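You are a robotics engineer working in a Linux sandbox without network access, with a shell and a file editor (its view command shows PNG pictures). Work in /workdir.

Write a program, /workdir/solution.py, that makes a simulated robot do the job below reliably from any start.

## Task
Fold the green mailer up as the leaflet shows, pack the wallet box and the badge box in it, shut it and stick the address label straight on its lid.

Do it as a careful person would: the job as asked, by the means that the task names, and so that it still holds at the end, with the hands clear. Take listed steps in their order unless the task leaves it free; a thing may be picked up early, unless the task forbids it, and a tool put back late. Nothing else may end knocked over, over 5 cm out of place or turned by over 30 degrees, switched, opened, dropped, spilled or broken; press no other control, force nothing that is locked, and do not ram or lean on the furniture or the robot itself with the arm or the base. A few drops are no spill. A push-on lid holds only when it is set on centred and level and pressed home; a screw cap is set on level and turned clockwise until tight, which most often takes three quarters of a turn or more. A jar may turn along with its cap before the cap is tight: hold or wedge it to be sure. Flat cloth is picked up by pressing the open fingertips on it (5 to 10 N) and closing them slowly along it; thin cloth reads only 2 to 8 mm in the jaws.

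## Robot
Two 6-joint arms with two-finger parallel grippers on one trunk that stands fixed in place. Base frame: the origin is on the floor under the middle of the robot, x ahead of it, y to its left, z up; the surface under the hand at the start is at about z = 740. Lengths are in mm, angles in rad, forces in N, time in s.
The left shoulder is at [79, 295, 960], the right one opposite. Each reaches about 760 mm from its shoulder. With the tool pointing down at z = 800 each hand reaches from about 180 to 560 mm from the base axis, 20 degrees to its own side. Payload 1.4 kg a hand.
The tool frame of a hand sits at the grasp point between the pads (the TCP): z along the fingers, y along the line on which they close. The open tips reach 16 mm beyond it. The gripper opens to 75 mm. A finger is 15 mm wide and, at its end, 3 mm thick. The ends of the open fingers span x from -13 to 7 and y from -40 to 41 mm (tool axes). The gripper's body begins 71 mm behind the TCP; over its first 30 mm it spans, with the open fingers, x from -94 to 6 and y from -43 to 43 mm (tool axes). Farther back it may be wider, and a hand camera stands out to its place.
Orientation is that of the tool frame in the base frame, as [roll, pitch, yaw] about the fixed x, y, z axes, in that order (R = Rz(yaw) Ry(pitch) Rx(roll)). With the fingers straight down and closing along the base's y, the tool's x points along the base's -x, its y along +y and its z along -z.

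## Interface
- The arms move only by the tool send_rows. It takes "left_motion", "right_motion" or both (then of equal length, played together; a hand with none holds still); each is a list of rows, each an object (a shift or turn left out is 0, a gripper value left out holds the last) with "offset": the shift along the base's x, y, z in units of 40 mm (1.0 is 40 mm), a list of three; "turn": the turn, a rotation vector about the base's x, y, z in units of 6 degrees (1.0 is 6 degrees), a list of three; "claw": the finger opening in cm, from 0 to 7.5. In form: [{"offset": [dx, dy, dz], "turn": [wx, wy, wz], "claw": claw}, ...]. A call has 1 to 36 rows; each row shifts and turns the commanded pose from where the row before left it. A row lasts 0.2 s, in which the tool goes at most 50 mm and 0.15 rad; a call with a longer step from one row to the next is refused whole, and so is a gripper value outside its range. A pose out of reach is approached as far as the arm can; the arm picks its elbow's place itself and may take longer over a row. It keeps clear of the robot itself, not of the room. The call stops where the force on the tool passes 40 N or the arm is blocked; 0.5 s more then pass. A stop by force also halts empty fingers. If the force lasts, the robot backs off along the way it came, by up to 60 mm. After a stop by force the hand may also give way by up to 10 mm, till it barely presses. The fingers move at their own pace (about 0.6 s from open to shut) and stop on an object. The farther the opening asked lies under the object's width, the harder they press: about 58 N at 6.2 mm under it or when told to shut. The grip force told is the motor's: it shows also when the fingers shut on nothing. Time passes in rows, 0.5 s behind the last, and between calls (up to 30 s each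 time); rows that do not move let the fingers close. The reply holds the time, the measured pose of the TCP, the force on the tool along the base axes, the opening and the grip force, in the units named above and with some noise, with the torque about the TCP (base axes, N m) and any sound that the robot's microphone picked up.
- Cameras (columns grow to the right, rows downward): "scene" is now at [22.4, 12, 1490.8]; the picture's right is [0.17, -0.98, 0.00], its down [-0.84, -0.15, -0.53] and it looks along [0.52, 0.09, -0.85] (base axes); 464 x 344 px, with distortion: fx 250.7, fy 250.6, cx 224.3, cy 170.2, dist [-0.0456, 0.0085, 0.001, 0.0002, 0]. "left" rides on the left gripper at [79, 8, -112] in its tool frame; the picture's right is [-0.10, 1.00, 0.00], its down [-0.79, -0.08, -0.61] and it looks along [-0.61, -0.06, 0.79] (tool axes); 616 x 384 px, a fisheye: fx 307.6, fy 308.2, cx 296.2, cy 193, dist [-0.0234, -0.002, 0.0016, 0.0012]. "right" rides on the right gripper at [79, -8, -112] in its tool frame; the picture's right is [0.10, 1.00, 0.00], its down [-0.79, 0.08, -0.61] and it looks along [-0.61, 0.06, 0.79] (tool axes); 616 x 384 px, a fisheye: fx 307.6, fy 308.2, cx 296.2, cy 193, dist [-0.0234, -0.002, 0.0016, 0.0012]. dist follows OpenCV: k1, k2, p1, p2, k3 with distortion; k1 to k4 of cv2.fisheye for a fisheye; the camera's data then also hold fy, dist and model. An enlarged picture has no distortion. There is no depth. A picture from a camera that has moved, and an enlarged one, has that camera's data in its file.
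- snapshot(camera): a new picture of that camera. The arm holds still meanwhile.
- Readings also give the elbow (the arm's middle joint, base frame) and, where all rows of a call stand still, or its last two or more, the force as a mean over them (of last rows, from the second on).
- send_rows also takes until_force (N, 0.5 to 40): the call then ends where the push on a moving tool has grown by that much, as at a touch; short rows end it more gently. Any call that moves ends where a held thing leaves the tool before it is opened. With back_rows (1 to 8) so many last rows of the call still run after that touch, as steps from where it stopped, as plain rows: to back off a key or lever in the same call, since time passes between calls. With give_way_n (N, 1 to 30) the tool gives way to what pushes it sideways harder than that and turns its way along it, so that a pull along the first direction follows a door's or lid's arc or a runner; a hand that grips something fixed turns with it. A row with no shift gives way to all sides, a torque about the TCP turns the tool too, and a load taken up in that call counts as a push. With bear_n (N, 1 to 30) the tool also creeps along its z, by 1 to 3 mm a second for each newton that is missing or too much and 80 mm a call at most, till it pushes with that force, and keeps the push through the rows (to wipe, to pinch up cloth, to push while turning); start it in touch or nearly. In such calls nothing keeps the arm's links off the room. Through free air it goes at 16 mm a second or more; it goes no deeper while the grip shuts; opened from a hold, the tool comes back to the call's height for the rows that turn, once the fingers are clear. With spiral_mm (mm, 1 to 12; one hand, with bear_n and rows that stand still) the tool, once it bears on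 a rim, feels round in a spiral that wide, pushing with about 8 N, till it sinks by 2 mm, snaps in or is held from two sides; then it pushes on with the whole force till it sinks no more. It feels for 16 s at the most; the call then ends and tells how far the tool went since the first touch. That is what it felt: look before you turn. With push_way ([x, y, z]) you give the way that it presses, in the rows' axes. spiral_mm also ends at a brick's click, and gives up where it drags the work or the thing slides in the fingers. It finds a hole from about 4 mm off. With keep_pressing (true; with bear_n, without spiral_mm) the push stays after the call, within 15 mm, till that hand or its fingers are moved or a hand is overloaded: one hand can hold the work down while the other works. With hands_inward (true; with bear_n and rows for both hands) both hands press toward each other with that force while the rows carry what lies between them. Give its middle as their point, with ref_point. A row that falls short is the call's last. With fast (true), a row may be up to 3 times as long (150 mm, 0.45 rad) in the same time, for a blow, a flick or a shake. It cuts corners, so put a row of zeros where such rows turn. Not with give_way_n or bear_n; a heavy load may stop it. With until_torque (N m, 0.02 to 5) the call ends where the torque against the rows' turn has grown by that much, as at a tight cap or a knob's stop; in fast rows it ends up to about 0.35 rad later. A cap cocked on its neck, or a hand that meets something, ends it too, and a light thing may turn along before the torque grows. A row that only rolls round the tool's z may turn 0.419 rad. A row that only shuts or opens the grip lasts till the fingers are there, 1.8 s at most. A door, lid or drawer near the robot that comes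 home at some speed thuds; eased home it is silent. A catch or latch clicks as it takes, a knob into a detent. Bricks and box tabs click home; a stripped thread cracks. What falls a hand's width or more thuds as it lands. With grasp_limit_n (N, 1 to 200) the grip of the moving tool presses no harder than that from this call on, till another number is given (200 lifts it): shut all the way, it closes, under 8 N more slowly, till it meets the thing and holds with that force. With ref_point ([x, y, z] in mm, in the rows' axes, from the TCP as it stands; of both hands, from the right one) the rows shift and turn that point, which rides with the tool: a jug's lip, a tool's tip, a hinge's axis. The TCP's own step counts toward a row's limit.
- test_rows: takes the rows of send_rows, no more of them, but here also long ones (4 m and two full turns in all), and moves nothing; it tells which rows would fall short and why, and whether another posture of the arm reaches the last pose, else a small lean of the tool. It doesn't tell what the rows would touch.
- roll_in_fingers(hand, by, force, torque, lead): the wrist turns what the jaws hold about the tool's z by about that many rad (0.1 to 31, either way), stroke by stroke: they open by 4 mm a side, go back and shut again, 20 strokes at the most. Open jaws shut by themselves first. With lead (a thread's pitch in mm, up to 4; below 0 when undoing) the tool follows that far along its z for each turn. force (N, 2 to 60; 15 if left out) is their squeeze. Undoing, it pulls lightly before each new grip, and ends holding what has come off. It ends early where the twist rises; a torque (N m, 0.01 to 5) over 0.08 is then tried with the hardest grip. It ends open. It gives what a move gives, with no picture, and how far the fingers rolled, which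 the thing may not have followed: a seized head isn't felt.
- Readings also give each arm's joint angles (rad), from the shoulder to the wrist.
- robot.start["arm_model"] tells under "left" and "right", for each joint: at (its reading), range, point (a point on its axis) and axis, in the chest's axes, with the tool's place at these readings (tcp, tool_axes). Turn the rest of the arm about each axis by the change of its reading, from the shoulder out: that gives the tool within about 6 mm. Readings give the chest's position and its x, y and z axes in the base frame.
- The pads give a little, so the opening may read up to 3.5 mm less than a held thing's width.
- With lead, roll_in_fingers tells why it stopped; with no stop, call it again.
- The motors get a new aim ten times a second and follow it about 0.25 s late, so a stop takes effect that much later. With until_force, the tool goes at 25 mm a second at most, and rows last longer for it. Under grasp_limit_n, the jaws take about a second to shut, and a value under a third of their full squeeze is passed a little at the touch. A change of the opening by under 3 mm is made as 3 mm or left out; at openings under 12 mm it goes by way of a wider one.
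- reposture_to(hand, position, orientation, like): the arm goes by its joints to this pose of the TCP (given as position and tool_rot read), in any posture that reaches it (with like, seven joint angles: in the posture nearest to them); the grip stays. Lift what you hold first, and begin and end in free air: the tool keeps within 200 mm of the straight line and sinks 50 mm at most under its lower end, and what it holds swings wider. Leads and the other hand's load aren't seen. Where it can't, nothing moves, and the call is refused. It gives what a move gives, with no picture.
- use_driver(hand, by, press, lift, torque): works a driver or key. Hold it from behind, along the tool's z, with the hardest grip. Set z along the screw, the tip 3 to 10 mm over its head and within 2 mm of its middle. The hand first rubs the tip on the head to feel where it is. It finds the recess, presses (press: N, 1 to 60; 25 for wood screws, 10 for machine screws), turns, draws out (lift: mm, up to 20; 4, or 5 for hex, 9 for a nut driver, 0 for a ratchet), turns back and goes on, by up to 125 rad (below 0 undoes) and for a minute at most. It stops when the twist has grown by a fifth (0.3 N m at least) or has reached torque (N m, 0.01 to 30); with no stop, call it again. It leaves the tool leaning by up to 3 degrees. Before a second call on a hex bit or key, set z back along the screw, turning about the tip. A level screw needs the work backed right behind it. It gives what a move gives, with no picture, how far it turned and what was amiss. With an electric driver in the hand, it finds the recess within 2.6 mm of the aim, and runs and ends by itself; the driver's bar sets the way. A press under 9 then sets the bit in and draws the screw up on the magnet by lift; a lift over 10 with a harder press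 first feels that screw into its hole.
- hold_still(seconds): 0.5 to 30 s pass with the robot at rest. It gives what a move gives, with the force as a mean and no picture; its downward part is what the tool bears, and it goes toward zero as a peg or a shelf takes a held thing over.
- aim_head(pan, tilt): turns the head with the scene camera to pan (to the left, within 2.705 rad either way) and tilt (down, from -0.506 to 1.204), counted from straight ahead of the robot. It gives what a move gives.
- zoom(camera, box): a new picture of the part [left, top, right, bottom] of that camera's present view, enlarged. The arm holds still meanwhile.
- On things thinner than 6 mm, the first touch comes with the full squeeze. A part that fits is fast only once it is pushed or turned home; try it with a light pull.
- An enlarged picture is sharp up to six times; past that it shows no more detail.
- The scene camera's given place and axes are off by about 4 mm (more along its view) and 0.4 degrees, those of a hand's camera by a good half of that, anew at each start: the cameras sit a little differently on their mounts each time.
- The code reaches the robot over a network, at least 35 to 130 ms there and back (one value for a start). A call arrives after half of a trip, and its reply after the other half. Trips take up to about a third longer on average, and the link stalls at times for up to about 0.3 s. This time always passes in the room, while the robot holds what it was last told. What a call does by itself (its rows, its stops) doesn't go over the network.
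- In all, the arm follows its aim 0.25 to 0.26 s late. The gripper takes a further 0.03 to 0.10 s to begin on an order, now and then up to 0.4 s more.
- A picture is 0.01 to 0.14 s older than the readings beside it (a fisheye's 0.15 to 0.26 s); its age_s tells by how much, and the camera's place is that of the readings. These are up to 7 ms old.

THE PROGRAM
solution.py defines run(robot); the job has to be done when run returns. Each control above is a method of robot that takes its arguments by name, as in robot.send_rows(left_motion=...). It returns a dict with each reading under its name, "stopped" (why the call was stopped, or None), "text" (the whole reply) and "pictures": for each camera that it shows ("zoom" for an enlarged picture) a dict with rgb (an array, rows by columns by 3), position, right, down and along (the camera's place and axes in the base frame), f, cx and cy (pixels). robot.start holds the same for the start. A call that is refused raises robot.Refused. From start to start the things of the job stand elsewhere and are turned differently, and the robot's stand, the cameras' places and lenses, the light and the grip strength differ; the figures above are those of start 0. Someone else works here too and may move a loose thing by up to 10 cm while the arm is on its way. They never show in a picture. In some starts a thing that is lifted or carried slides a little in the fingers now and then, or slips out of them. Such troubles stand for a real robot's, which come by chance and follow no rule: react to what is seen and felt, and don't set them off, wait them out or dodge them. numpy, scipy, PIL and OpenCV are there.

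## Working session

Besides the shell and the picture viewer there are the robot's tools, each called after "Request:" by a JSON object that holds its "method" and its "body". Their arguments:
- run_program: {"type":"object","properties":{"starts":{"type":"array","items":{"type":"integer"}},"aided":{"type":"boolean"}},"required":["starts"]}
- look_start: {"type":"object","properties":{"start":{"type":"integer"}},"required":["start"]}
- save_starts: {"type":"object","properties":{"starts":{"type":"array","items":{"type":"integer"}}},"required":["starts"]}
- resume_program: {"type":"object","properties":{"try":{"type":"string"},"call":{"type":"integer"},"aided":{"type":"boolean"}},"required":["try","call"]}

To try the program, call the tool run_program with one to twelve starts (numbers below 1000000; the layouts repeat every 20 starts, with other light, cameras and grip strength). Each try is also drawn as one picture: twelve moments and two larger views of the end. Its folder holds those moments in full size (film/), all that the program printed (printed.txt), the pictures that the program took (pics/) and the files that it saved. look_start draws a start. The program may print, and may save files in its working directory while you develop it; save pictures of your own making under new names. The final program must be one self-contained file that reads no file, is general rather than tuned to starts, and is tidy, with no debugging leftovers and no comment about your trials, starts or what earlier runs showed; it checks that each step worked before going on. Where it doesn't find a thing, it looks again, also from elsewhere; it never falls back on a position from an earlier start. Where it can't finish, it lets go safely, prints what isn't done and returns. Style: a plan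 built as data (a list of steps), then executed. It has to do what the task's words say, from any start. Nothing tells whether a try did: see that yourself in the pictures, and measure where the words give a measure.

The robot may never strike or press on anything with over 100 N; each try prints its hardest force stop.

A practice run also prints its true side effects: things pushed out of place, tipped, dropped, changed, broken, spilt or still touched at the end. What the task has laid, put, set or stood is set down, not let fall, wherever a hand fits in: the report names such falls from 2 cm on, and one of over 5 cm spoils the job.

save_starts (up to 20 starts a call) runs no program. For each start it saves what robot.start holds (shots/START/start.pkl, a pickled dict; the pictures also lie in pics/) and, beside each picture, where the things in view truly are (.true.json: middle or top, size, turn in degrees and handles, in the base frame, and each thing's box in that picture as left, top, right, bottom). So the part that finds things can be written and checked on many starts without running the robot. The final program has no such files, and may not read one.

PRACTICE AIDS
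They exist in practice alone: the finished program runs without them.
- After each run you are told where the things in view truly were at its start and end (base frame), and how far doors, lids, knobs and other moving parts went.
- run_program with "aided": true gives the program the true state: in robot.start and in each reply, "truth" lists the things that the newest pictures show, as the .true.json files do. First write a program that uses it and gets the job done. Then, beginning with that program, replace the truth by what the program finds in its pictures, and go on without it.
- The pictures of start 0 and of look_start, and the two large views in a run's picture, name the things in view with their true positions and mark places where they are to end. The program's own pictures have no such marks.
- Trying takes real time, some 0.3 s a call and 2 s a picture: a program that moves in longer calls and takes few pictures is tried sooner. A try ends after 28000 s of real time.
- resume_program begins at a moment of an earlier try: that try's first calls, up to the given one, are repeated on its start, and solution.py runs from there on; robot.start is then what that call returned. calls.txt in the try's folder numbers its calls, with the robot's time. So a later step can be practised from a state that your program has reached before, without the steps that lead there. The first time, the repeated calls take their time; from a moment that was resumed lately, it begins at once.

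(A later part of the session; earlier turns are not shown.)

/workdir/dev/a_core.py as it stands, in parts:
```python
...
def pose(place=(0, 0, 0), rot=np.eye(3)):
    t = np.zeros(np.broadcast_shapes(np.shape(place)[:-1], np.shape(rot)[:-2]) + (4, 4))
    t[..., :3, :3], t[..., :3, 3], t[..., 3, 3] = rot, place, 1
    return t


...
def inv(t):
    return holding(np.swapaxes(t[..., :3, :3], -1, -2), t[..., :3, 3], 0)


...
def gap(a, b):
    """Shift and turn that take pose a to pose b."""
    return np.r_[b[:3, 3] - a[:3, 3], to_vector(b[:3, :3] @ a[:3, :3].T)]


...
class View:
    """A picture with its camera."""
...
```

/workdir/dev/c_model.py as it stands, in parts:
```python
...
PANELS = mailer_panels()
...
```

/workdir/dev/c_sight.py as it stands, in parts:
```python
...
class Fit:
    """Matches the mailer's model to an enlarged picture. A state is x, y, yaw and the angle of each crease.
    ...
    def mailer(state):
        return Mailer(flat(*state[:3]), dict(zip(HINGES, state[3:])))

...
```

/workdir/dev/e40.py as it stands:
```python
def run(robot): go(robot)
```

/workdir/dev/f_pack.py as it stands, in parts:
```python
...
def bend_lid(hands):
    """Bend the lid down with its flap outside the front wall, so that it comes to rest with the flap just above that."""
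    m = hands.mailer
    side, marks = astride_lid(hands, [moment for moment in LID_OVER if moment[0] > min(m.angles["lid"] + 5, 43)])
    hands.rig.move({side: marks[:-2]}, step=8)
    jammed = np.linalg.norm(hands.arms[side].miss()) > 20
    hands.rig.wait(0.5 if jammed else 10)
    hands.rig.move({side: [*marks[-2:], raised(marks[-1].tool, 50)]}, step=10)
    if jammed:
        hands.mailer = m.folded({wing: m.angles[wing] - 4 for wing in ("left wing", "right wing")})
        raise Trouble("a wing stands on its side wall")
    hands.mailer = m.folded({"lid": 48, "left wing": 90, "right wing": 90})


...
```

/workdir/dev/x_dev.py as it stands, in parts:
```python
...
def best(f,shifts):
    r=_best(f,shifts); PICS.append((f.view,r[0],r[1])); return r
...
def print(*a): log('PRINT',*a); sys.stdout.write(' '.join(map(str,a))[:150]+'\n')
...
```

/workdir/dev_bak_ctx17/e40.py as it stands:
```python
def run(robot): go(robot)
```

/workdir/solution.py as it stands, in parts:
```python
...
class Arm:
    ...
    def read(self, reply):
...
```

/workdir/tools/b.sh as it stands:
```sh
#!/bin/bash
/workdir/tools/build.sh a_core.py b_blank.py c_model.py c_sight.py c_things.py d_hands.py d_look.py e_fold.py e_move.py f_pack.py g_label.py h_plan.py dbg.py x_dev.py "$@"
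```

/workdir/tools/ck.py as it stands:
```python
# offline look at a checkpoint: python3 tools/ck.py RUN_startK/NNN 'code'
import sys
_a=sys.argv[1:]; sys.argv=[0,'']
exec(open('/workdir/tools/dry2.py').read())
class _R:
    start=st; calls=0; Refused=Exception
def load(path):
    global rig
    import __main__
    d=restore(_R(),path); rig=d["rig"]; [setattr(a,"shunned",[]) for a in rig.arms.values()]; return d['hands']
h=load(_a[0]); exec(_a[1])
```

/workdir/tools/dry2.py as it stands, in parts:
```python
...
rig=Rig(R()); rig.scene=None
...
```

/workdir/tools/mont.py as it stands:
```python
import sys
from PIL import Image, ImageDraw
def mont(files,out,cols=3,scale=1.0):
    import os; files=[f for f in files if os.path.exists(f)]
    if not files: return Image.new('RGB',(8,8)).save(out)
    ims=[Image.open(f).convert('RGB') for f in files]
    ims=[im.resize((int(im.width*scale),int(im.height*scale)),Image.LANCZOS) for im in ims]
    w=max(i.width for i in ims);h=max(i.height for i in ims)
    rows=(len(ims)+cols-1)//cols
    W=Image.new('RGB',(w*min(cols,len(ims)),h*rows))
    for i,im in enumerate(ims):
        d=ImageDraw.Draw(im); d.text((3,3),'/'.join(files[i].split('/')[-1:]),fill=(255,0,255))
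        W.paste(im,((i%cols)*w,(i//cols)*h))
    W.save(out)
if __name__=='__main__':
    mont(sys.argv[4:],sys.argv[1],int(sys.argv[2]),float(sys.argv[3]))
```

```bash
cd /workdir; cat runs/110_start409/pics/680_zoom.json | head -c 600; echo; cat > /tmp/t1.py <<'E'
import glob,os,json
from PIL import Image
for s,n,a in ((403,637,644),(407,608,614),(408,561,567),(409,596,618),(415,643,649),(417,514,521),(419,573,579)):
    d=f'/workdir/runs/110_start{s}'; h=load(f'110_start{s}/{n}')
    calls=[int(l.split()[0]) for l in open(d+'/calls.txt') if l.split()[-1] in('zoom','snapshot')]
    pics=sorted(p for p in glob.glob(d+'/pics/*.png') if not os.path.basename(p).startswith('000'))
    k=next(i for i,c in enumerate(calls) if c>a); p=pics[k-len(calls)]
    j=json.load(open(p[:-4]+'.json')); j=j.get('camera',j) if isinstance(j.get('camera'),dict) else j
    j['rgb']=np.array(Image.open(p).convert('RGB')); v=View(j); sc=h.rig.scene; v.pose=sc.pose@inv(sc.told)@v.pose
    t=time.time(); mis,m=Fit(v,h.mailer,(),PANELS).best([(0,0,0)])
    builtins.print(s,os.path.basename(p),round(mis,3),gap(h.mailer.place,m.place)*[1,1,1,57,57,57],round(time.time()-t,1))
    cv2.imwrite(f'/tmp/h{s}.png',v.rgb[:,:,::-1])
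E
cd /tmp; python3 /workdir/tools/ck.py 110_start409/596 "$(cat /tmp/t1.py)"; python3 /workdir/tools/mont.py /tmp/m.png 4 0.7 /tmp/h4*.png
```

```text
{"position": [21.1, 0.0, 1488.2], "right": [0.0005, -1.0, 0.0], "down": [-0.8678, -0.0005, -0.4969], "along": [0.4969, 0.0003, -0.8678], "f": 1339.2, "cx": 213.8, "cy": 214.7, "age_s": 0.017}
403 711_zoom.png 0.022 [ 0.3 -0.5  0.   0.   0.   0.4] 0.6
407 683_zoom.png 0.029 [ 0.2 -1.   0.   0.   0.   0.2] 0.6
408 633_zoom.png 0.007 [-2.9 -0.2  0.   0.   0.   0.1] 0.6
409 680_zoom.png 0.153 [48.3  2.5  0.   0.   0.  -8. ] 0.6
415 717_zoom.png 0.021 [-9.4 27.7  0.   0.   0.  -5. ] 0.6
417 584_zoom.png 0.019 [-0.1 -0.6  0.   0.   0.   1. ] 0.6
419 644_zoom.png 0.019 [-0.2 -0.3  0.   0.   0.   1.1] 0.6
```

View /tmp/m.png

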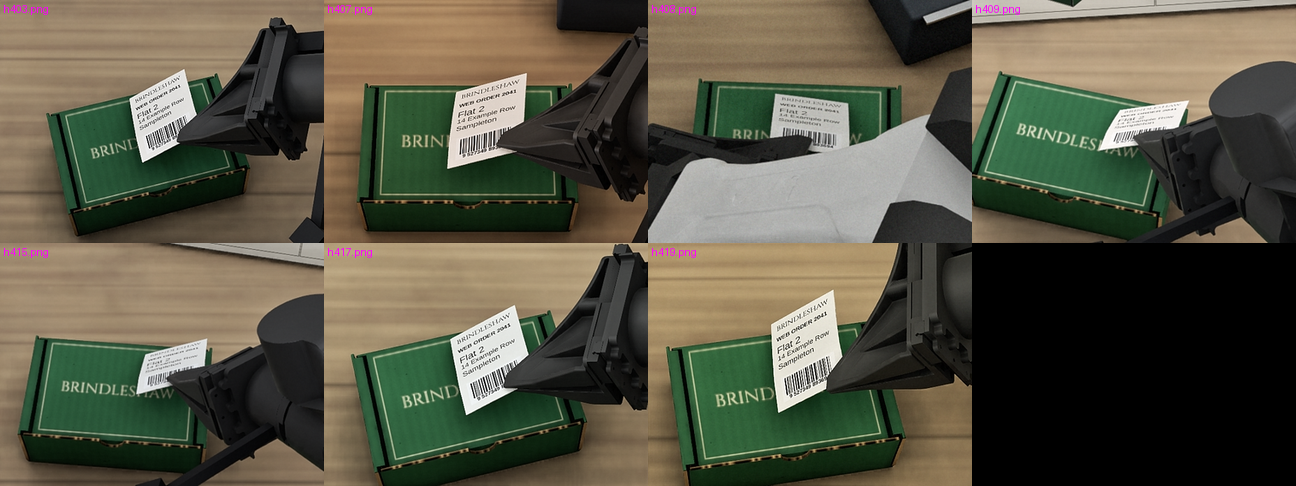

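```bash
cd /tmp; nproc; (for a in "0 1 0.0" "14 2 0.01" "5 3 0.02" "12 4 0.01"; do (timeout 550 python3 /workdir/tools/mock.py $a > /tmp/mock_$(echo $a | tr ' ' _).txt 2>&1 &) ; done); time python3 /workdir/tools/ck.py 110_start401/358 "
r=Rehearsal(h,h.mailer.place); builtins.print(h.mailer.place[:2,3],yaw_of(h.mailer.place))
for i in range(4):
    r=Rehearsal(h,h.mailer.place); t=time.time(); ok=make_room(r,(410,10,-90),close_side,'right'); builtins.print(ok,r.mailer.place[:2,3],yaw_of(r.mailer.place),time.time()-t); h.mailer=r.mailer
    if not ok: break
builtins.print(Rehearsal(h,h.mailer.place).room_for(close_side,'right'))
" 2>&1 | tail
```

```text
2
[426.   79.9] -79.42589319458308
True [365. 190.] -75.00000524909407 147.18316745758057
False [365. 190.] -75.00000524909407 142.0137255191803
0.11905924479166667
real	4m51.763s
user	1m15.819s
sys	0m0.368s
```

```bash
sleep 270; tail -n 4 /tmp/mock_*.txt | cut -c1-200; pgrep -f mock.py | wc -l
```

```text
==> /tmp/mock_0_1_0.0.txt <==
Trying to bend the lid down: a wing stands on its side wall.
== 478 fold the left wing t0 cpu376
== 494 fold the right wing t0 cpu378
STOPPED 4 tries to bend the lid down have failed

==> /tmp/mock_12_4_0.01.txt <==
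== 489 smooth the label down t0 cpu192
Trying to smooth the label down: a move was stopped in row 8 (right hand): the held thing left the tool.
== 501 smooth the label down t0 cpu194
DONE

==> /tmp/mock_14_2_0.01.txt <==
== 431 bend the lid down t0 cpu108
Trying to bend the lid down: a wing stands on its side wall.
== 449 fold the right wing t0 cpu111
STOPPED 4 tries to bend the lid down have failed

==> /tmp/mock_5_3_0.02.txt <==
== 453 smooth the label down t0 cpu141
Trying to smooth the label down: a move was stopped in row 18 (right hand): force.
== 471 smooth the label down t0 cpu142
DONE
0
```

```bash
cd /workdir; sed -i 's/jammed = np.linalg.norm(hands.arms\[side\].miss()) > 20/jammed = hands.arms[side].miss()[2] < -12/' dev/f_pack.py; grep -n "jammed =" dev/f_pack.py; tools/b.sh e40.py; python3 -c "import ast;ast.parse(open('solution.py').read())"; cp -r dev dev_bak_ctx18
(for i in $(seq 1 40); do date; top -bn1 | head -20 | tail -17 | cut -c1-100; sleep 120; done > /tmp/top.txt 2>&1 &)
```

```text
198:    jammed = hands.arms[side].miss()[2] < -12
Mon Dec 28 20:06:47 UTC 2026
```

Request:
{"method": "run_program", "body": {"starts": [500,501,502,504,505,506,510,511,513,514,516,518], "aided": true}}

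```text
start 500: the program ran to its end; ended at 2409 s after 633 calls; force stops 0; side effects: none; picture: runs/111_start500/film.png
truly, at the start (base frame, mm): green mailer middle [420.0, 78.0, 741.0], turned -69.0 degrees; wallet box middle [583.0, 266.0, 751.0], turned -171.0 degrees; green mailer inside top [424.0, 80.0, 743.0], turned -69.0 degrees; badge box middle [429.0, 450.0, 748.0], turned -175.0 degrees; address label middle [433.0, -249.0, 815.0], turned -88.0 degrees; green mailer left inner wall middle [356.0, 244.0, 741.0], turned to -0.0 degrees (shut 90.0, open 0.0); green mailer left wall top middle [367.0, 214.0, 741.0], turned to -0.0 degrees (shut 90.0, open 0.0); green mailer left outer wall middle [379.0, 184.0, 741.0], turned to 0.0 degrees (shut 90.0, open 0.0); green mailer left front ear middle [309.0, 145.0, 741.0], turned to -0.0 degrees (shut 90.0, open 0.0); green mailer right front ear middle [382.0, -46.0, 741.0], turned to -0.0 degrees (shut 90.0, open 0.0); green mailer front wall middle [345.0, 49.0, 741.0], turned to 0.0 degrees (shut 90.0, open 0.0); green mailer left back ear middle [457.0, 203.0, 741.0], turned to 0.0 degrees (shut 90.0, open 0.0); green mailer right outer wall middle [460.0, -27.0, 741.0], turned to -0.0 degrees (shut 90.0, open 0.0); green mailer back wall middle [496.0, 108.0, 741.0], turned to -0.0 degrees (shut 90.0, open 0.0); green mailer left lid wing middle [536.0, 223.0, 741.0], turned to -0.0 degrees (shut 90.0, open 0.0); green mailer right wall top middle [472.0, -58.0, 741.0], turned to -0.0 degrees (shut 90.0, open 0.0)
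truly, at the end (base frame, mm): address label middle [364.0, 16.0, 800.0], turned -77.0 degrees; label feeder middle [473.0, -247.0, 777.0], turned -88.0 degrees; green mailer left wall top middle [347.0, 106.0, 800.0], turned to 93.7 degrees (shut 90.0, open 0.0); hanger bar middle [475.0, -695.0, 746.0], turned -180.0 degrees; green mailer left outer wall middle [346.0, 109.0, 771.0], turned to 89.5 degrees (shut 90.0, open 0.0); green mailer left inner wall middle [347.0, 103.0, 771.0], turned to 85.6 degrees (shut 90.0, open 0.0); green mailer left lid wing middle [350.0, 97.0, 777.0], turned to 93.1 degrees (shut 90.0, open 0.0)
truly, parts that move: green mailer left inner wall turns from 90 (shut) to 0 (open) degrees: -0 at the start, -0.7 to 97.9 on the way, 85.6 at the end; green mailer left wall top turns from 90 (shut) to 0 (open) degrees: -0 at the start, -0.4 to 98.9 on the way, 93.7 at the end; green mailer left outer wall turns from 90 (shut) to 0 (open) degrees: 0 at the start, -2.2 to 90.9 on the way, 89.5 at the end; green mailer left front ear turns from 90 (shut) to 0 (open) degrees: -0 at the start, -10.1 to 129 on the way, 89.4 at the end; green mailer right front ear turns from 90 (shut) to 0 (open) degrees: -0 at the start, -29.7 to 145 on the way, 89.4 at the end; green mailer front wall turns from 90 (shut) to 0 (open) degrees: 0 at the start, 0 to 140.7 on the way, 89.3 at the end; green mailer left back ear turns from 90 (shut) to 0 (open) degrees: 0 at the start, -4.5 to 123.8 on the way, 89.5 at the end; green mailer right outer wall turns from 90 (shut) to 0 (open) degrees: -0 at the start, -1.2 to 90.3 on the way, 89.6 at the end
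Trying to pack the badge box: the badge box isn't where it was.
DONE

start 501: the program ran to its end; ended at 2144 s after 588 calls; force stops 1, the hardest at 40 N; side effects: none; picture: runs/111_start501/film.png
truly, at the start (base frame, mm): green mailer middle [314.0, 115.0, 741.0], turned -77.0 degrees; wallet box middle [412.0, 325.0, 749.0], turned 123.0 degrees; green mailer inside top [318.0, 116.0, 743.0], turned -77.0 degrees; badge box middle [558.0, 371.0, 748.0], turned -84.0 degrees; address label middle [452.0, -255.0, 815.0], turned -61.0 degrees; green mailer right front ear middle [261.0, -3.0, 741.0], turned to -0.0 degrees (shut 90.0, open 0.0); green mailer left wall top middle [280.0, 257.0, 741.0], turned to -0.0 degrees (shut 90.0, open 0.0); green mailer left inner wall middle [273.0, 288.0, 741.0], turned to -0.0 degrees (shut 90.0, open 0.0); green mailer left back ear middle [368.0, 233.0, 741.0], turned to 0.0 degrees (shut 90.0, open 0.0); green mailer left outer wall middle [288.0, 225.0, 741.0], turned to -0.0 degrees (shut 90.0, open 0.0); green mailer right outer wall middle [340.0, 5.0, 741.0], turned to -0.0 degrees (shut 90.0, open 0.0); green mailer right wall top middle [348.0, -27.0, 741.0], turned to -0.0 degrees (shut 90.0, open 0.0); green mailer right inner wall middle [356.0, -58.0, 741.0], turned to -0.0 degrees (shut 90.0, open 0.0); green mailer front wall middle [236.0, 97.0, 741.0], turned to 0.0 degrees (shut 90.0, open 0.0); green mailer left lid wing middle [449.0, 244.0, 741.0], turned to 0.0 degrees (shut 90.0, open 0.0); green mailer left front ear middle [213.0, 196.0, 741.0], turned to -0.0 degrees (shut 90.0, open 0.0)
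truly, at the end (base frame, mm): address label middle [367.0, 21.0, 800.0], turned -79.0 degrees; hanger bar middle [375.0, -696.0, 746.0], turned 180.0 degrees; label feeder middle [487.0, -235.0, 777.0], turned -61.0 degrees; green mailer left wall top middle [349.0, 107.0, 800.0], turned to 94.6 degrees (shut 90.0, open 0.0); green mailer left outer wall middle [349.0, 110.0, 771.0], turned to 89.6 degrees (shut 90.0, open 0.0); green mailer left inner wall middle [350.0, 103.0, 771.0], turned to 84.7 degrees (shut 90.0, open 0.0); green mailer left lid wing middle [353.0, 97.0, 777.0], turned to 94.8 degrees (shut 90.0, open 0.0)
truly, parts that move: green mailer right front ear turns from 90 (shut) to 0 (open) degrees: -0 at the start, -20.6 to 149.3 on the way, 89.4 at the end; green mailer left wall top turns from 90 (shut) to 0 (open) degrees: -0 at the start, -0.5 to 94.9 on the way, 94.6 at the end; green mailer left inner wall turns from 90 (shut) to 0 (open) degrees: -0 at the start, -1 to 105.1 on the way, 84.7 at the end; green mailer left back ear turns from 90 (shut) to 0 (open) degrees: 0 at the start, -0.3 to 130.6 on the way, 89.5 at the end; green mailer left outer wall turns from 90 (shut) to 0 (open) degrees: -0 at the start, -2.2 to 90.5 on the way, 89.6 at the end; green mailer right outer wall turns from 90 (shut) to 0 (open) degrees: -0 at the start, -1.1 to 90.4 on the way, 89.5 at the end; green mailer right wall top turns from 90 (shut) to 0 (open) degrees: -0 at the start, -0.4 to 99.2 on the way, 88.7 at the end; green mailer right inner wall turns from 90 (shut) to 0 (open) degrees: -0 at the start, -0.9 to 98.1 on the way, 90.6 at the end
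Trying to crease the front wall: a move was stopped in row 11 (left hand): the force on the tool passed its limit at 40 N (the readings are from after
DONE

start 502: the program ran to its end; ended at 2565 s after 734 calls; force stops 0; side effects: none; picture: runs/111_start502/film.png
truly, at the start (base frame, mm): green mailer middle [255.0, -146.0, 741.0], turned -81.0 degrees; wallet box middle [357.0, 123.0, 749.0], turned 59.0 degrees; green mailer inside top [259.0, -146.0, 743.0], turned -81.0 degrees; badge box middle [495.0, 209.0, 748.0], turned -73.0 degrees; address label middle [243.0, -499.0, 815.0], turned -51.0 degrees; green mailer left inner wall middle [226.0, 29.0, 741.0], turned to -0.0 degrees (shut 90.0, open 0.0); green mailer left wall top middle [231.0, -2.0, 741.0], turned to -0.0 degrees (shut 90.0, open 0.0); green mailer left outer wall middle [236.0, -35.0, 741.0], turned to -0.0 degrees (shut 90.0, open 0.0); green mailer left back ear middle [317.0, -32.0, 741.0], turned to 0.0 degrees (shut 90.0, open 0.0); green mailer left lid wing middle [398.0, -28.0, 741.0], turned to 0.0 degrees (shut 90.0, open 0.0); green mailer left front ear middle [160.0, -58.0, 741.0], turned to -0.0 degrees (shut 90.0, open 0.0); green mailer right back ear middle [350.0, -234.0, 741.0], turned to 0.0 degrees (shut 90.0, open 0.0); green mailer right outer wall middle [273.0, -258.0, 741.0], turned to -0.0 degrees (shut 90.0, open 0.0); green mailer right wall top middle [278.0, -290.0, 741.0], turned to -0.0 degrees (shut 90.0, open 0.0); green mailer right inner wall middle [284.0, -322.0, 741.0], turned to -0.0 degrees (shut 90.0, open 0.0); green mailer right lid wing middle [428.0, -212.0, 741.0], turned to 0.0 degrees (shut 90.0, open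 0.0)
truly, at the end (base frame, mm): green mailer middle [413.0, 4.0, 741.0], turned -91.0 degrees; wallet box middle [426.0, 5.0, 752.0], turned -91.0 degrees; badge box middle [428.0, -3.0, 769.0], turned -90.0 degrees; address label middle [243.0, -499.0, 815.0], turned -51.0 degrees; label feeder middle [274.0, -473.0, 777.0], turned -51.0 degrees; green mailer left wall top middle [415.0, 84.0, 800.0], turned to 93.9 degrees (shut 90.0, open 0.0); green mailer left lid wing middle [412.0, 74.0, 813.0], turned to 95.8 degrees (shut 90.0, open 0.0); green mailer left front ear middle [386.0, 85.0, 769.0], turned to 89.5 degrees (shut 90.0, open 0.0); green mailer left outer wall middle [415.0, 88.0, 771.0], turned to 89.6 degrees (shut 90.0, open 0.0); green mailer right wall top middle [412.0, -76.0, 800.0], turned to 94.0 degrees (shut 90.0, open 0.0); green mailer left inner wall middle [414.0, 81.0, 771.0], turned to 85.4 degrees (shut 90.0, open 0.0); green mailer right lid wing middle [410.0, -64.0, 813.0], turned to 99.9 degrees (shut 90.0, open 0.0); green mailer right front ear middle [384.0, -76.0, 769.0], turned to 89.5 degrees (shut 90.0, open 0.0)
truly, parts that move: green mailer left inner wall turns from 90 (shut) to 0 (open) degrees: -0 at the start, -0.3 to 103.9 on the way, 85.4 at the end; green mailer left wall top turns from 90 (shut) to 0 (open) degrees: -0 at the start, -0.5 to 97.9 on the way, 93.9 at the end; green mailer left outer wall turns from 90 (shut) to 0 (open) degrees: -0 at the start, -0.6 to 91.1 on the way, 89.6 at the end; green mailer left back ear turns from 90 (shut) to 0 (open) degrees: 0 at the start, -5.4 to 132.1 on the way, 89.5 at the end; green mailer left lid wing turns from 90 (shut) to 0 (open) degrees: 0 at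 the start, -21.3 to 160.4 on the way, 95.8 at the end; green mailer left front ear turns from 90 (shut) to 0 (open) degrees: -0 at the start, -8.6 to 132.1 on the way, 89.5 at the end; green mailer right back ear turns from 90 (shut) to 0 (open) degrees: 0 at the start, -5.4 to 144.2 on the way, 89.5 at the end; green mailer right outer wall turns from 90 (shut) to 0 (open) degrees: -0 at the start, -2.4 to 90.4 on the way, 89.6 at the end
Trying to slide the badge box aside: the badge box isn't where it was.
STOPPED 4 tries to tuck the flap in have failed

start 504: the program ran to its end; ended at 2480 s after 712 calls; force stops 0; side effects: order label is still touched; picture: runs/111_start504/film.png
truly, at the start (base frame, mm): green mailer middle [284.0, 62.0, 742.0], turned -70.0 degrees; wallet box middle [232.0, 290.0, 751.0], turned -177.0 degrees; green mailer inside top [287.0, 64.0, 743.0], turned -70.0 degrees; badge box middle [345.0, 283.0, 748.0], turned -5.0 degrees; address label middle [368.0, -330.0, 815.0], turned -119.0 degrees; green mailer right front ear middle [244.0, -61.0, 742.0], turned to -0.0 degrees (shut 90.0, open 0.0); green mailer right outer wall middle [322.0, -44.0, 742.0], turned to -0.0 degrees (shut 90.0, open 0.0); green mailer right wall top middle [334.0, -75.0, 742.0], turned to -0.0 degrees (shut 90.0, open 0.0); green mailer right inner wall middle [345.0, -105.0, 742.0], turned to -0.0 degrees (shut 90.0, open 0.0); green mailer front wall middle [208.0, 35.0, 742.0], turned to -0.0 degrees (shut 90.0, open 0.0); green mailer left back ear middle [323.0, 186.0, 741.0], turned to 0.0 degrees (shut 90.0, open 0.0); green mailer right back ear middle [394.0, -6.0, 741.0], turned to 0.0 degrees (shut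 90.0, open 0.0); green mailer left inner wall middle [223.0, 229.0, 742.0], turned to -0.0 degrees (shut 90.0, open 0.0); green mailer left wall top middle [234.0, 199.0, 742.0], turned to -0.0 degrees (shut 90.0, open 0.0); green mailer left lid wing middle [402.0, 205.0, 741.0], turned to 0.0 degrees (shut 90.0, open 0.0); green mailer left outer wall middle [245.0, 169.0, 742.0], turned to 0.0 degrees (shut 90.0, open 0.0)
truly, at the end (base frame, mm): green mailer middle [395.0, 7.0, 741.0], turned -82.0 degrees; address label middle [270.0, -454.0, 933.0], turned 179.0 degrees; label feeder middle [403.0, -350.0, 777.0], turned -119.0 degrees; hanger bar middle [375.0, -745.0, 746.0], turned -180.0 degrees; green mailer left wall top middle [384.0, 86.0, 800.0], turned to 94.4 degrees (shut 90.0, open 0.0); green mailer left outer wall middle [384.0, 90.0, 771.0], turned to 89.6 degrees (shut 90.0, open 0.0); green mailer left front ear middle [355.0, 82.0, 770.0], turned to 89.4 degrees (shut 90.0, open 0.0); green mailer left inner wall middle [385.0, 83.0, 771.0], turned to 84.9 degrees (shut 90.0, open 0.0); green mailer right wall top middle [406.0, -72.0, 800.0], turned to 94.7 degrees (shut 90.0, open 0.0); green mailer left lid wing middle [387.0, 77.0, 777.0], turned to 94.9 degrees (shut 90.0, open 0.0)
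truly, parts that move: green mailer right front ear turns from 90 (shut) to 0 (open) degrees: -0 at the start, -5.3 to 137.7 on the way, 89.4 at the end; green mailer right outer wall turns from 90 (shut) to 0 (open) degrees: -0 at the start, -4.1 to 89.7 on the way, 89.6 at the end; green mailer right wall top turns from 90 (shut) to 0 (open) degrees: -0 at the start, -0.8 to 98.4 on the way, 94.7 at the end; green mailer right inner wall turns from 90 (shut) to 0 (open) degrees: -0 at the start, -0.2 to 102.8 on the way, 84.6 at the end; green mailer front wall turns from 90 (shut) to 0 (open) degrees: -0 at the start, -0 to 138.6 on the way, 89.2 at the end; green mailer left back ear turns from 90 (shut) to 0 (open) degrees: 0 at the start, -4.4 to 131.2 on the way, 89.5 at the end; green mailer right back ear turns from 90 (shut) to 0 (open) degrees: 0 at the start, -4.4 to 140.6 on the way, 89.5 at the end; green mailer left inner wall turns from 90 (shut) to 0 (open) degrees: -0 at the start, -0.9 to 106.5 on the way, 84.9 at the end
Trying to lay the label on the lid: the label isn't between the fingers.
STOPPED the label isn't to be seen

start 505: the program ran to its end; ended at 2372 s after 685 calls; force stops 0; side effects: none; picture: runs/111_start505/film.png
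truly, at the start (base frame, mm): green mailer middle [334.0, 62.0, 741.0], turned -57.0 degrees; wallet box middle [323.0, 293.0, 749.0], turned 141.0 degrees; green mailer inside top [338.0, 64.0, 743.0], turned -57.0 degrees; badge box middle [627.0, 306.0, 748.0], turned -71.0 degrees; address label middle [329.0, -351.0, 815.0], turned -79.0 degrees; green mailer right front ear middle [322.0, -67.0, 741.0], turned to -0.0 degrees (shut 90.0, open 0.0); green mailer right outer wall middle [395.0, -33.0, 741.0], turned to -0.0 degrees (shut 90.0, open 0.0); green mailer right wall top middle [413.0, -61.0, 741.0], turned to -0.0 degrees (shut 90.0, open 0.0); green mailer right inner wall middle [430.0, -88.0, 741.0], turned to -0.0 degrees (shut 90.0, open 0.0); green mailer front wall middle [266.0, 19.0, 741.0], turned to 0.0 degrees (shut 90.0, open 0.0); green mailer left wall top middle [256.0, 185.0, 741.0], turned to -0.0 degrees (shut 90.0, open 0.0); green mailer left outer wall middle [274.0, 158.0, 741.0], turned to -0.0 degrees (shut 90.0, open 0.0); green mailer left inner wall middle [239.0, 212.0, 741.0], turned to -0.0 degrees (shut 90.0, open 0.0); green mailer left back ear middle [346.0, 191.0, 741.0], turned to 0.0 degrees (shut 90.0, open 0.0); green mailer right back ear middle [457.0, 19.0, 741.0], turned to 0.0 degrees (shut 90.0, open 0.0); green mailer left front ear middle [212.0, 106.0, 741.0], turned to -0.0 degrees (shut 90.0, open 0.0)
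truly, at the end (base frame, mm): green mailer middle [456.0, 109.0, 741.0], turned -73.0 degrees; badge box middle [468.0, 108.0, 769.0], turned -74.0 degrees; address label middle [329.0, -351.0, 815.0], turned -79.0 degrees; label feeder middle [369.0, -343.0, 777.0], turned -79.0 degrees; green mailer left wall top middle [433.0, 186.0, 800.0], turned to 93.5 degrees (shut 90.0, open 0.0); green mailer left lid wing middle [434.0, 176.0, 813.0], turned to 94.0 degrees (shut 90.0, open 0.0); green mailer left front ear middle [406.0, 178.0, 769.0], turned to 89.4 degrees (shut 90.0, open 0.0); green mailer left outer wall middle [432.0, 189.0, 771.0], turned to 89.5 degrees (shut 90.0, open 0.0); green mailer left inner wall middle [434.0, 182.0, 771.0], turned to 85.8 degrees (shut 90.0, open 0.0); green mailer tuck flap middle [405.0, 94.0, 849.0], turned to 58.5 degrees (shut 90.0, open 0.0); hanger bar middle [425.0, -746.0, 746.0], turned 180.0 degrees; green mailer lid middle [466.0, 112.0, 830.0], turned to 53.2 degrees (shut 90.0, open 0.0); green mailer front wall middle [407.0, 94.0, 771.0], turned to 90.6 degrees (shut 90.0, open 0.0)
truly, parts that move: green mailer right front ear turns from 90 (shut) to 0 (open) degrees: -0 at the start, -7.6 to 146.7 on the way, 89.5 at the end; green mailer right outer wall turns from 90 (shut) to 0 (open) degrees: -0 at the start, -3.4 to 90.4 on the way, 89.6 at the end; green mailer right wall top turns from 90 (shut) to 0 (open) degrees: -0 at the start, -0.5 to 95.1 on the way, 94.2 at the end; green mailer right inner wall turns from 90 (shut) to 0 (open) degrees: -0 at the start, -0 to 97.2 on the way, 85.1 at the end; green mailer front wall turns from 90 (shut) to 0 (open) degrees: 0 at the start, 0 to 140.2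 on the way, 90.6 at the end; green mailer left wall top turns from 90 (shut) to 0 (open) degrees: -0 at the start, -0.1 to 95.3 on the way, 93.5 at the end; green mailer left outer wall turns from 90 (shut) to 0 (open) degrees: -0 at the start, -0.4 to 92.3 on the way, 89.5 at the end; green mailer left inner wall turns from 90 (shut) to 0 (open) degrees: -0 at the start, -0 to 106 on the way, 85.8 at the end
Trying to bend the lid down: a wing stands on its side wall.
STOPPED 4 tries to tuck the flap in have failed

start 506: the program ran to its end; ended at 2179 s after 661 calls; force stops 1, the hardest at 40 N; side effects: none; picture: runs/111_start506/film.png
truly, at the start (base frame, mm): green mailer middle [367.0, -3.0, 741.0], turned -54.0 degrees; wallet box middle [578.0, 182.0, 751.0], turned -16.0 degrees; green mailer inside top [370.0, -1.0, 743.0], turned -54.0 degrees; badge box middle [296.0, 269.0, 748.0], turned -9.0 degrees; address label middle [499.0, -291.0, 815.0], turned -106.0 degrees; green mailer right front ear middle [363.0, -133.0, 741.0], turned to -0.0 degrees (shut 90.0, open 0.0); green mailer front wall middle [302.0, -50.0, 741.0], turned to 0.0 degrees (shut 90.0, open 0.0); green mailer right outer wall middle [434.0, -94.0, 741.0], turned to -0.0 degrees (shut 90.0, open 0.0); green mailer left inner wall middle [263.0, 141.0, 742.0], turned to -0.0 degrees (shut 90.0, open 0.0); green mailer left wall top middle [282.0, 115.0, 742.0], turned to -0.0 degrees (shut 90.0, open 0.0); green mailer right wall top middle [453.0, -121.0, 742.0], turned to -0.0 degrees (shut 90.0, open 0.0); green mailer left outer wall middle [301.0, 88.0, 741.0], turned to 0.0 degrees (shut 90.0, open 0.0); green mailer left back ear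 middle [371.0, 127.0, 741.0], turned to 0.0 degrees (shut 90.0, open 0.0); green mailer right inner wall middle [472.0, -147.0, 741.0], turned to -0.0 degrees (shut 90.0, open 0.0); green mailer left front ear middle [243.0, 33.0, 741.0], turned to -0.0 degrees (shut 90.0, open 0.0); green mailer left lid wing middle [442.0, 167.0, 742.0], turned to 0.0 degrees (shut 90.0, open 0.0)
truly, at the end (base frame, mm): green mailer middle [457.0, -58.0, 741.0], turned -106.0 degrees; wallet box middle [467.0, -62.0, 752.0], turned -104.0 degrees; badge box middle [466.0, -65.0, 769.0], turned -105.0 degrees; address label middle [499.0, -291.0, 815.0], turned -106.0 degrees; label feeder middle [538.0, -302.0, 777.0], turned -106.0 degrees; green mailer right wall top middle [435.0, -135.0, 800.0], turned to 94.1 degrees (shut 90.0, open 0.0); green mailer right lid wing middle [435.0, -125.0, 813.0], turned to 93.4 degrees (shut 90.0, open 0.0); green mailer right front ear middle [407.0, -127.0, 769.0], turned to 89.5 degrees (shut 90.0, open 0.0); green mailer right outer wall middle [434.0, -138.0, 771.0], turned to 89.6 degrees (shut 90.0, open 0.0); green mailer right inner wall middle [436.0, -131.0, 771.0], turned to 85.2 degrees (shut 90.0, open 0.0); green mailer tuck flap middle [405.0, -43.0, 848.0], turned to 60.3 degrees (shut 90.0, open 0.0)
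truly, parts that move: green mailer right front ear turns from 90 (shut) to 0 (open) degrees: -0 at the start, -8.4 to 146.7 on the way, 89.5 at the end; green mailer front wall turns from 90 (shut) to 0 (open) degrees: 0 at the start, 0 to 140.6 on the way, 90.6 at the end; green mailer right outer wall turns from 90 (shut) to 0 (open) degrees: -0 at the start, -1.5 to 90.4 on the way, 89.6 at the end; green mailer left inner wall turns from 90 (shut) to 0 (open) degrees: -0 at the start, -0.3 to 106.9 on the way, 84.7 at the end; green mailer left wall top turns from 90 (shut) to 0 (open) degrees: -0 at the start, -0.3 to 98.1 on the way, 94.6 at the end; green mailer right wall top turns from 90 (shut) to 0 (open) degrees: -0 at the start, -0.4 to 98.6 on the way, 94.1 at the end; green mailer left outer wall turns from 90 (shut) to 0 (open) degrees: 0 at the start, -0.1 to 90.3 on the way, 89.6 at the end; green mailer left back ear turns from 90 (shut) to 0 (open) degrees: 0 at the start, -1.3 to 131.3 on the way, 89.5 at the end
Trying to slide the badge box aside: the badge box isn't where it was.
Trying to slide the badge box aside: the badge box isn't where it was.
Trying to crease the front wall: a move was stopped in row 20 (left hand): the force on the tool passed its limit at 40 N (the readings are from after
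STOPPED 4 tries to tuck the flap in have failed

start 510: the program ran to its end; ended at 1892 s after 511 calls; force stops 1, the hardest at 40 N; side effects: order label is still touched; picture: runs/111_start510/film.png
truly, at the start (base frame, mm): green mailer middle [395.0, 98.0, 741.0], turned -80.0 degrees; wallet box middle [462.0, 361.0, 749.0], turned -114.0 degrees; green mailer inside top [399.0, 99.0, 743.0], turned -80.0 degrees; badge box middle [577.0, 192.0, 751.0], turned 124.0 degrees; address label middle [536.0, -343.0, 815.0], turned -79.0 degrees; green mailer left inner wall middle [364.0, 274.0, 741.0], turned to -0.0 degrees (shut 90.0, open 0.0); green mailer left wall top middle [370.0, 242.0, 741.0], turned to -0.0 degrees (shut 90.0, open 0.0); green mailer left outer wall middle [375.0, 210.0, 741.0], turned to 0.0 degrees (shut 90.0, open 0.0); green mailer left front ear middle [299.0, 186.0, 741.0], turned to -0.0 degrees (shut 90.0, open 0.0); green mailer left back ear middle [455.0, 213.0, 741.0], turned to 0.0 degrees (shut 90.0, open 0.0); green mailer left lid wing middle [537.0, 218.0, 741.0], turned to 0.0 degrees (shut 90.0, open 0.0); green mailer right front ear middle [334.0, -16.0, 742.0], turned to -0.0 degrees (shut 90.0, open 0.0); green mailer front wall middle [315.0, 84.0, 742.0], turned to -0.0 degrees (shut 90.0, open 0.0); green mailer back wall middle [475.0, 112.0, 741.0], turned to -0.0 degrees (shut 90.0, open 0.0); green mailer right wall top middle [420.0, -45.0, 742.0], turned to -0.0 degrees (shut 90.0, open 0.0); green mailer right outer wall middle [414.0, -13.0, 742.0], turned to -0.0 degrees (shut 90.0, open 0.0)
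truly, at the end (base frame, mm): green mailer middle [406.0, 1.0, 741.0], turned -93.0 degrees; address label middle [266.0, -455.0, 931.0], turned 179.0 degrees; label feeder middle [575.0, -335.0, 777.0], turned -79.0 degrees; green mailer left wall top middle [409.0, 81.0, 800.0], turned to 93.3 degrees (shut 90.0, open 0.0); hanger bar middle [475.0, -746.0, 746.0], turned 180.0 degrees; green mailer right wall top middle [402.0, -79.0, 800.0], turned to 94.7 degrees (shut 90.0, open 0.0); green mailer left front ear middle [380.0, 83.0, 770.0], turned to 89.4 degrees (shut 90.0, open 0.0); green mailer right front ear middle [373.0, -77.0, 770.0], turned to 89.4 degrees (shut 90.0, open 0.0); green mailer left outer wall middle [409.0, 85.0, 771.0], turned to 89.5 degrees (shut 90.0, open 0.0); green mailer right outer wall middle [402.0, -82.0, 771.0], turned to 89.6 degrees (shut 90.0, open 0.0)
truly, parts that move: green mailer left inner wall turns from 90 (shut) to 0 (open) degrees: -0 at the start, -0.4 to 110.4 on the way, 86 at the end; green mailer left wall top turns from 90 (shut) to 0 (open) degrees: -0 at the start, -0.5 to 95.3 on the way, 93.3 at the end; green mailer left outer wall turns from 90 (shut) to 0 (open) degrees: 0 at the start, -1.1 to 90.4 on the way, 89.5 at the end; green mailer left front ear turns from 90 (shut) to 0 (open) degrees: -0 at the start, -8 to 128.7 on the way, 89.4 at the end; green mailer left back ear turns from 90 (shut) to 0 (open) degrees: 0 at the start, -2.6 to 128.6 on the way, 89.5 at the end; green mailer left lid wing turns from 90 (shut) to 0 (open) degrees: 0 at the start, -30.3 to 160 on the way, 95 at the end; green mailer right front ear turns from 90 (shut) to 0 (open) degrees: -0 at the start, -29.4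 to 147.4 on the way, 89.4 at the end; green mailer front wall turns from 90 (shut) to 0 (open) degrees: -0 at the start, -0 to 140.3 on the way, 89.2 at the end
Trying to fold the right back ear in: a move was stopped in row 18 (right hand): the force on the tool passed its limit at 40 N (the readings are from
Trying to lay the label on the lid: the label isn't between the fingers.
STOPPED the label isn't to be seen

start 511: the program ran to its end; ended at 2420 s after 710 calls; force stops 0; side effects: none; picture: runs/111_start511/film.png
truly, at the start (base frame, mm): green mailer middle [314.0, 54.0, 741.0], turned -83.0 degrees; wallet box middle [419.0, 272.0, 749.0], turned 104.0 degrees; green mailer inside top [318.0, 55.0, 743.0], turned -83.0 degrees; badge box middle [516.0, 305.0, 748.0], turned -37.0 degrees; address label middle [551.0, -385.0, 815.0], turned -122.0 degrees; green mailer left wall top middle [296.0, 199.0, 741.0], turned to -0.0 degrees (shut 90.0, open 0.0); green mailer left inner wall middle [292.0, 231.0, 741.0], turned to -0.0 degrees (shut 90.0, open 0.0); green mailer left outer wall middle [300.0, 166.0, 741.0], turned to -0.0 degrees (shut 90.0, open 0.0); green mailer left back ear middle [381.0, 166.0, 741.0], turned to 0.0 degrees (shut 90.0, open 0.0); green mailer left front ear middle [223.0, 146.0, 741.0], turned to -0.0 degrees (shut 90.0, open 0.0); green mailer left lid wing middle [462.0, 167.0, 741.0], turned to 0.0 degrees (shut 90.0, open 0.0); green mailer back wall middle [395.0, 64.0, 741.0], turned to -0.0 degrees (shut 90.0, open 0.0); green mailer right front ear middle [248.0, -57.0, 741.0], turned to -0.0 degrees (shut 90.0, open 0.0); green mailer right outer wall middle [328.0, -58.0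, 741.0], turned to -0.0 degrees (shut 90.0, open 0.0); green mailer right wall top middle [332.0, -91.0, 741.0], turned to -0.0 degrees (shut 90.0, open 0.0); green mailer right inner wall middle [336.0, -122.0, 741.0], turned to -0.0 degrees (shut 90.0, open 0.0)
truly, at the end (base frame, mm): address label middle [412.0, -1.0, 800.0], turned -92.0 degrees; label feeder middle [585.0, -406.0, 777.0], turned -122.0 degrees; green mailer left wall top middle [412.0, 89.0, 800.0], turned to 94.2 degrees (shut 90.0, open 0.0); green mailer left outer wall middle [412.0, 92.0, 771.0], turned to 89.6 degrees (shut 90.0, open 0.0); green mailer left inner wall middle [412.0, 85.0, 771.0], turned to 85.1 degrees (shut 90.0, open 0.0); green mailer left lid wing middle [414.0, 80.0, 777.0], turned to 91.9 degrees (shut 90.0, open 0.0)
truly, parts that move: green mailer left wall top turns from 90 (shut) to 0 (open) degrees: -0 at the start, -0.5 to 95.5 on the way, 94.2 at the end; green mailer left inner wall turns from 90 (shut) to 0 (open) degrees: -0 at the start, -0.9 to 107.7 on the way, 85.1 at the end; green mailer left outer wall turns from 90 (shut) to 0 (open) degrees: -0 at the start, -0.5 to 93.3 on the way, 89.6 at the end; green mailer left back ear turns from 90 (shut) to 0 (open) degrees: 0 at the start, 0 to 127.3 on the way, 89.5 at the end; green mailer left front ear turns from 90 (shut) to 0 (open) degrees: -0 at the start, -17.8 to 132.2 on the way, 89.4 at the end; green mailer left lid wing turns from 90 (shut) to 0 (open) degrees: 0 at the start, -16.7 to 159.2 on the way, 91.9 at the end; green mailer back wall turns from 90 (shut) to 0 (open) degrees: -0 at the start, -0 to 92.7 on the way, 91.1 at the end; green mailer right front ear turns from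 90 (shut) to 0 (open) degrees: -0 at the start, -29.7 to 136.3 on the way, 89.4 at the end
DONE

start 513: the program ran to its end; ended at 2273 s after 645 calls; force stops 0; side effects: none; picture: runs/111_start513/film.png
truly, at the start (base frame, mm): green mailer middle [303.0, -37.0, 741.0], turned -111.0 degrees; wallet box middle [372.0, 220.0, 749.0], turned -3.0 degrees; green mailer inside top [306.0, -38.0, 743.0], turned -111.0 degrees; badge box middle [234.0, 401.0, 748.0], turned -9.0 degrees; address label middle [316.0, -344.0, 815.0], turned -80.0 degrees; green mailer right outer wall middle [262.0, -142.0, 741.0], turned to -0.0 degrees (shut 90.0, open 0.0); green mailer back wall middle [378.0, -66.0, 741.0], turned to -0.0 degrees (shut 90.0, open 0.0); green mailer right back ear middle [340.0, -161.0, 741.0], turned to 0.0 degrees (shut 90.0, open 0.0); green mailer left inner wall middle [367.0, 129.0, 741.0], turned to -0.0 degrees (shut 90.0, open 0.0); green mailer right wall top middle [250.0, -173.0, 741.0], turned to -0.0 degrees (shut 90.0, open 0.0); green mailer left wall top middle [355.0, 99.0, 741.0], turned to -0.0 degrees (shut 90.0, open 0.0); green mailer right front ear middle [191.0, -104.0, 741.0], turned to -0.0 degrees (shut 90.0, open 0.0); green mailer front wall middle [227.0, -8.0, 741.0], turned to 0.0 degrees (shut 90.0, open 0.0); green mailer right inner wall middle [238.0, -203.0, 741.0], turned to -0.0 degrees (shut 90.0, open 0.0); green mailer left outer wall middle [343.0, 68.0, 741.0], turned to -0.0 degrees (shut 90.0, open 0.0); green mailer left front ear middle [265.0, 87.0, 741.0], turned to -0.0 degrees (shut 90.0, open 0.0)
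truly, at the end (base frame, mm): address label middle [345.0, -56.0, 800.0], turned -81.0 degrees; label feeder middle [355.0, -336.0, 777.0], turned -81.0 degrees; green mailer right wall top middle [361.0, -123.0, 800.0], turned to 94.1 degrees (shut 90.0, open 0.0); hanger bar middle [325.0, -746.0, 746.0], turned 180.0 degrees; green mailer right outer wall middle [362.0, -127.0, 771.0], turned to 89.6 degrees (shut 90.0, open 0.0); green mailer right inner wall middle [360.0, -120.0, 771.0], turned to 85.2 degrees (shut 90.0, open 0.0); green mailer right lid wing middle [360.0, -114.0, 777.0], turned to 94.3 degrees (shut 90.0, open 0.0)
truly, parts that move: green mailer right outer wall turns from 90 (shut) to 0 (open) degrees: -0 at the start, -2.8 to 90.4 on the way, 89.6 at the end; green mailer back wall turns from 90 (shut) to 0 (open) degrees: -0 at the start, -0 to 92.8 on the way, 91.2 at the end; green mailer right back ear turns from 90 (shut) to 0 (open) degrees: 0 at the start, -0.4 to 144.5 on the way, 89.5 at the end; green mailer left inner wall turns from 90 (shut) to 0 (open) degrees: -0 at the start, -0.8 to 109.1 on the way, 85.3 at the end; green mailer right wall top turns from 90 (shut) to 0 (open) degrees: -0 at the start, -1 to 98.2 on the way, 94.1 at the end; green mailer left wall top turns from 90 (shut) to 0 (open) degrees: -0 at the start, -0.2 to 95.2 on the way, 94 at the end; green mailer right front ear turns from 90 (shut) to 0 (open) degrees: -0 at the start, -8.5 to 143.9 on the way, 89.4 at the end; green mailer front wall turns from 90 (shut) to 0 (open) degrees: 0 at the start, 0 to 140.6 on the way, 89.3 at the end
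DONE

start 514: the program ran to its end; ended at 2148 s after 609 calls; force stops 0; side effects: none; picture: runs/111_start514/film.png
truly, at the start (base frame, mm): green mailer middle [406.0, 57.0, 741.0], turned -88.0 degrees; wallet box middle [450.0, 349.0, 749.0], turned -94.0 degrees; green mailer inside top [410.0, 58.0, 743.0], turned -88.0 degrees; badge box middle [563.0, 351.0, 748.0], turned -160.0 degrees; address label middle [511.0, -311.0, 815.0], turned -75.0 degrees; green mailer right front ear middle [331.0, -48.0, 741.0], turned to -0.0 degrees (shut 90.0, open 0.0); green mailer front wall middle [326.0, 54.0, 741.0], turned to 0.0 degrees (shut 90.0, open 0.0); green mailer right outer wall middle [410.0, -56.0, 741.0], turned to -0.0 degrees (shut 90.0, open 0.0); green mailer right wall top middle [412.0, -88.0, 741.0], turned to -0.0 degrees (shut 90.0, open 0.0); green mailer right inner wall middle [413.0, -120.0, 741.0], turned to -0.0 degrees (shut 90.0, open 0.0); green mailer left front ear middle [323.0, 157.0, 741.0], turned to -0.0 degrees (shut 90.0, open 0.0); green mailer right back ear middle [490.0, -42.0, 741.0], turned to 0.0 degrees (shut 90.0, open 0.0); green mailer back wall middle [487.0, 60.0, 741.0], turned to -0.0 degrees (shut 90.0, open 0.0); green mailer left outer wall middle [402.0, 170.0, 741.0], turned to -0.0 degrees (shut 90.0, open 0.0); green mailer left wall top middle [401.0, 203.0, 741.0], turned to -0.0 degrees (shut 90.0, open 0.0); green mailer left back ear middle [482.0, 163.0, 741.0], turned to 0.0 degrees (shut 90.0, open 0.0)
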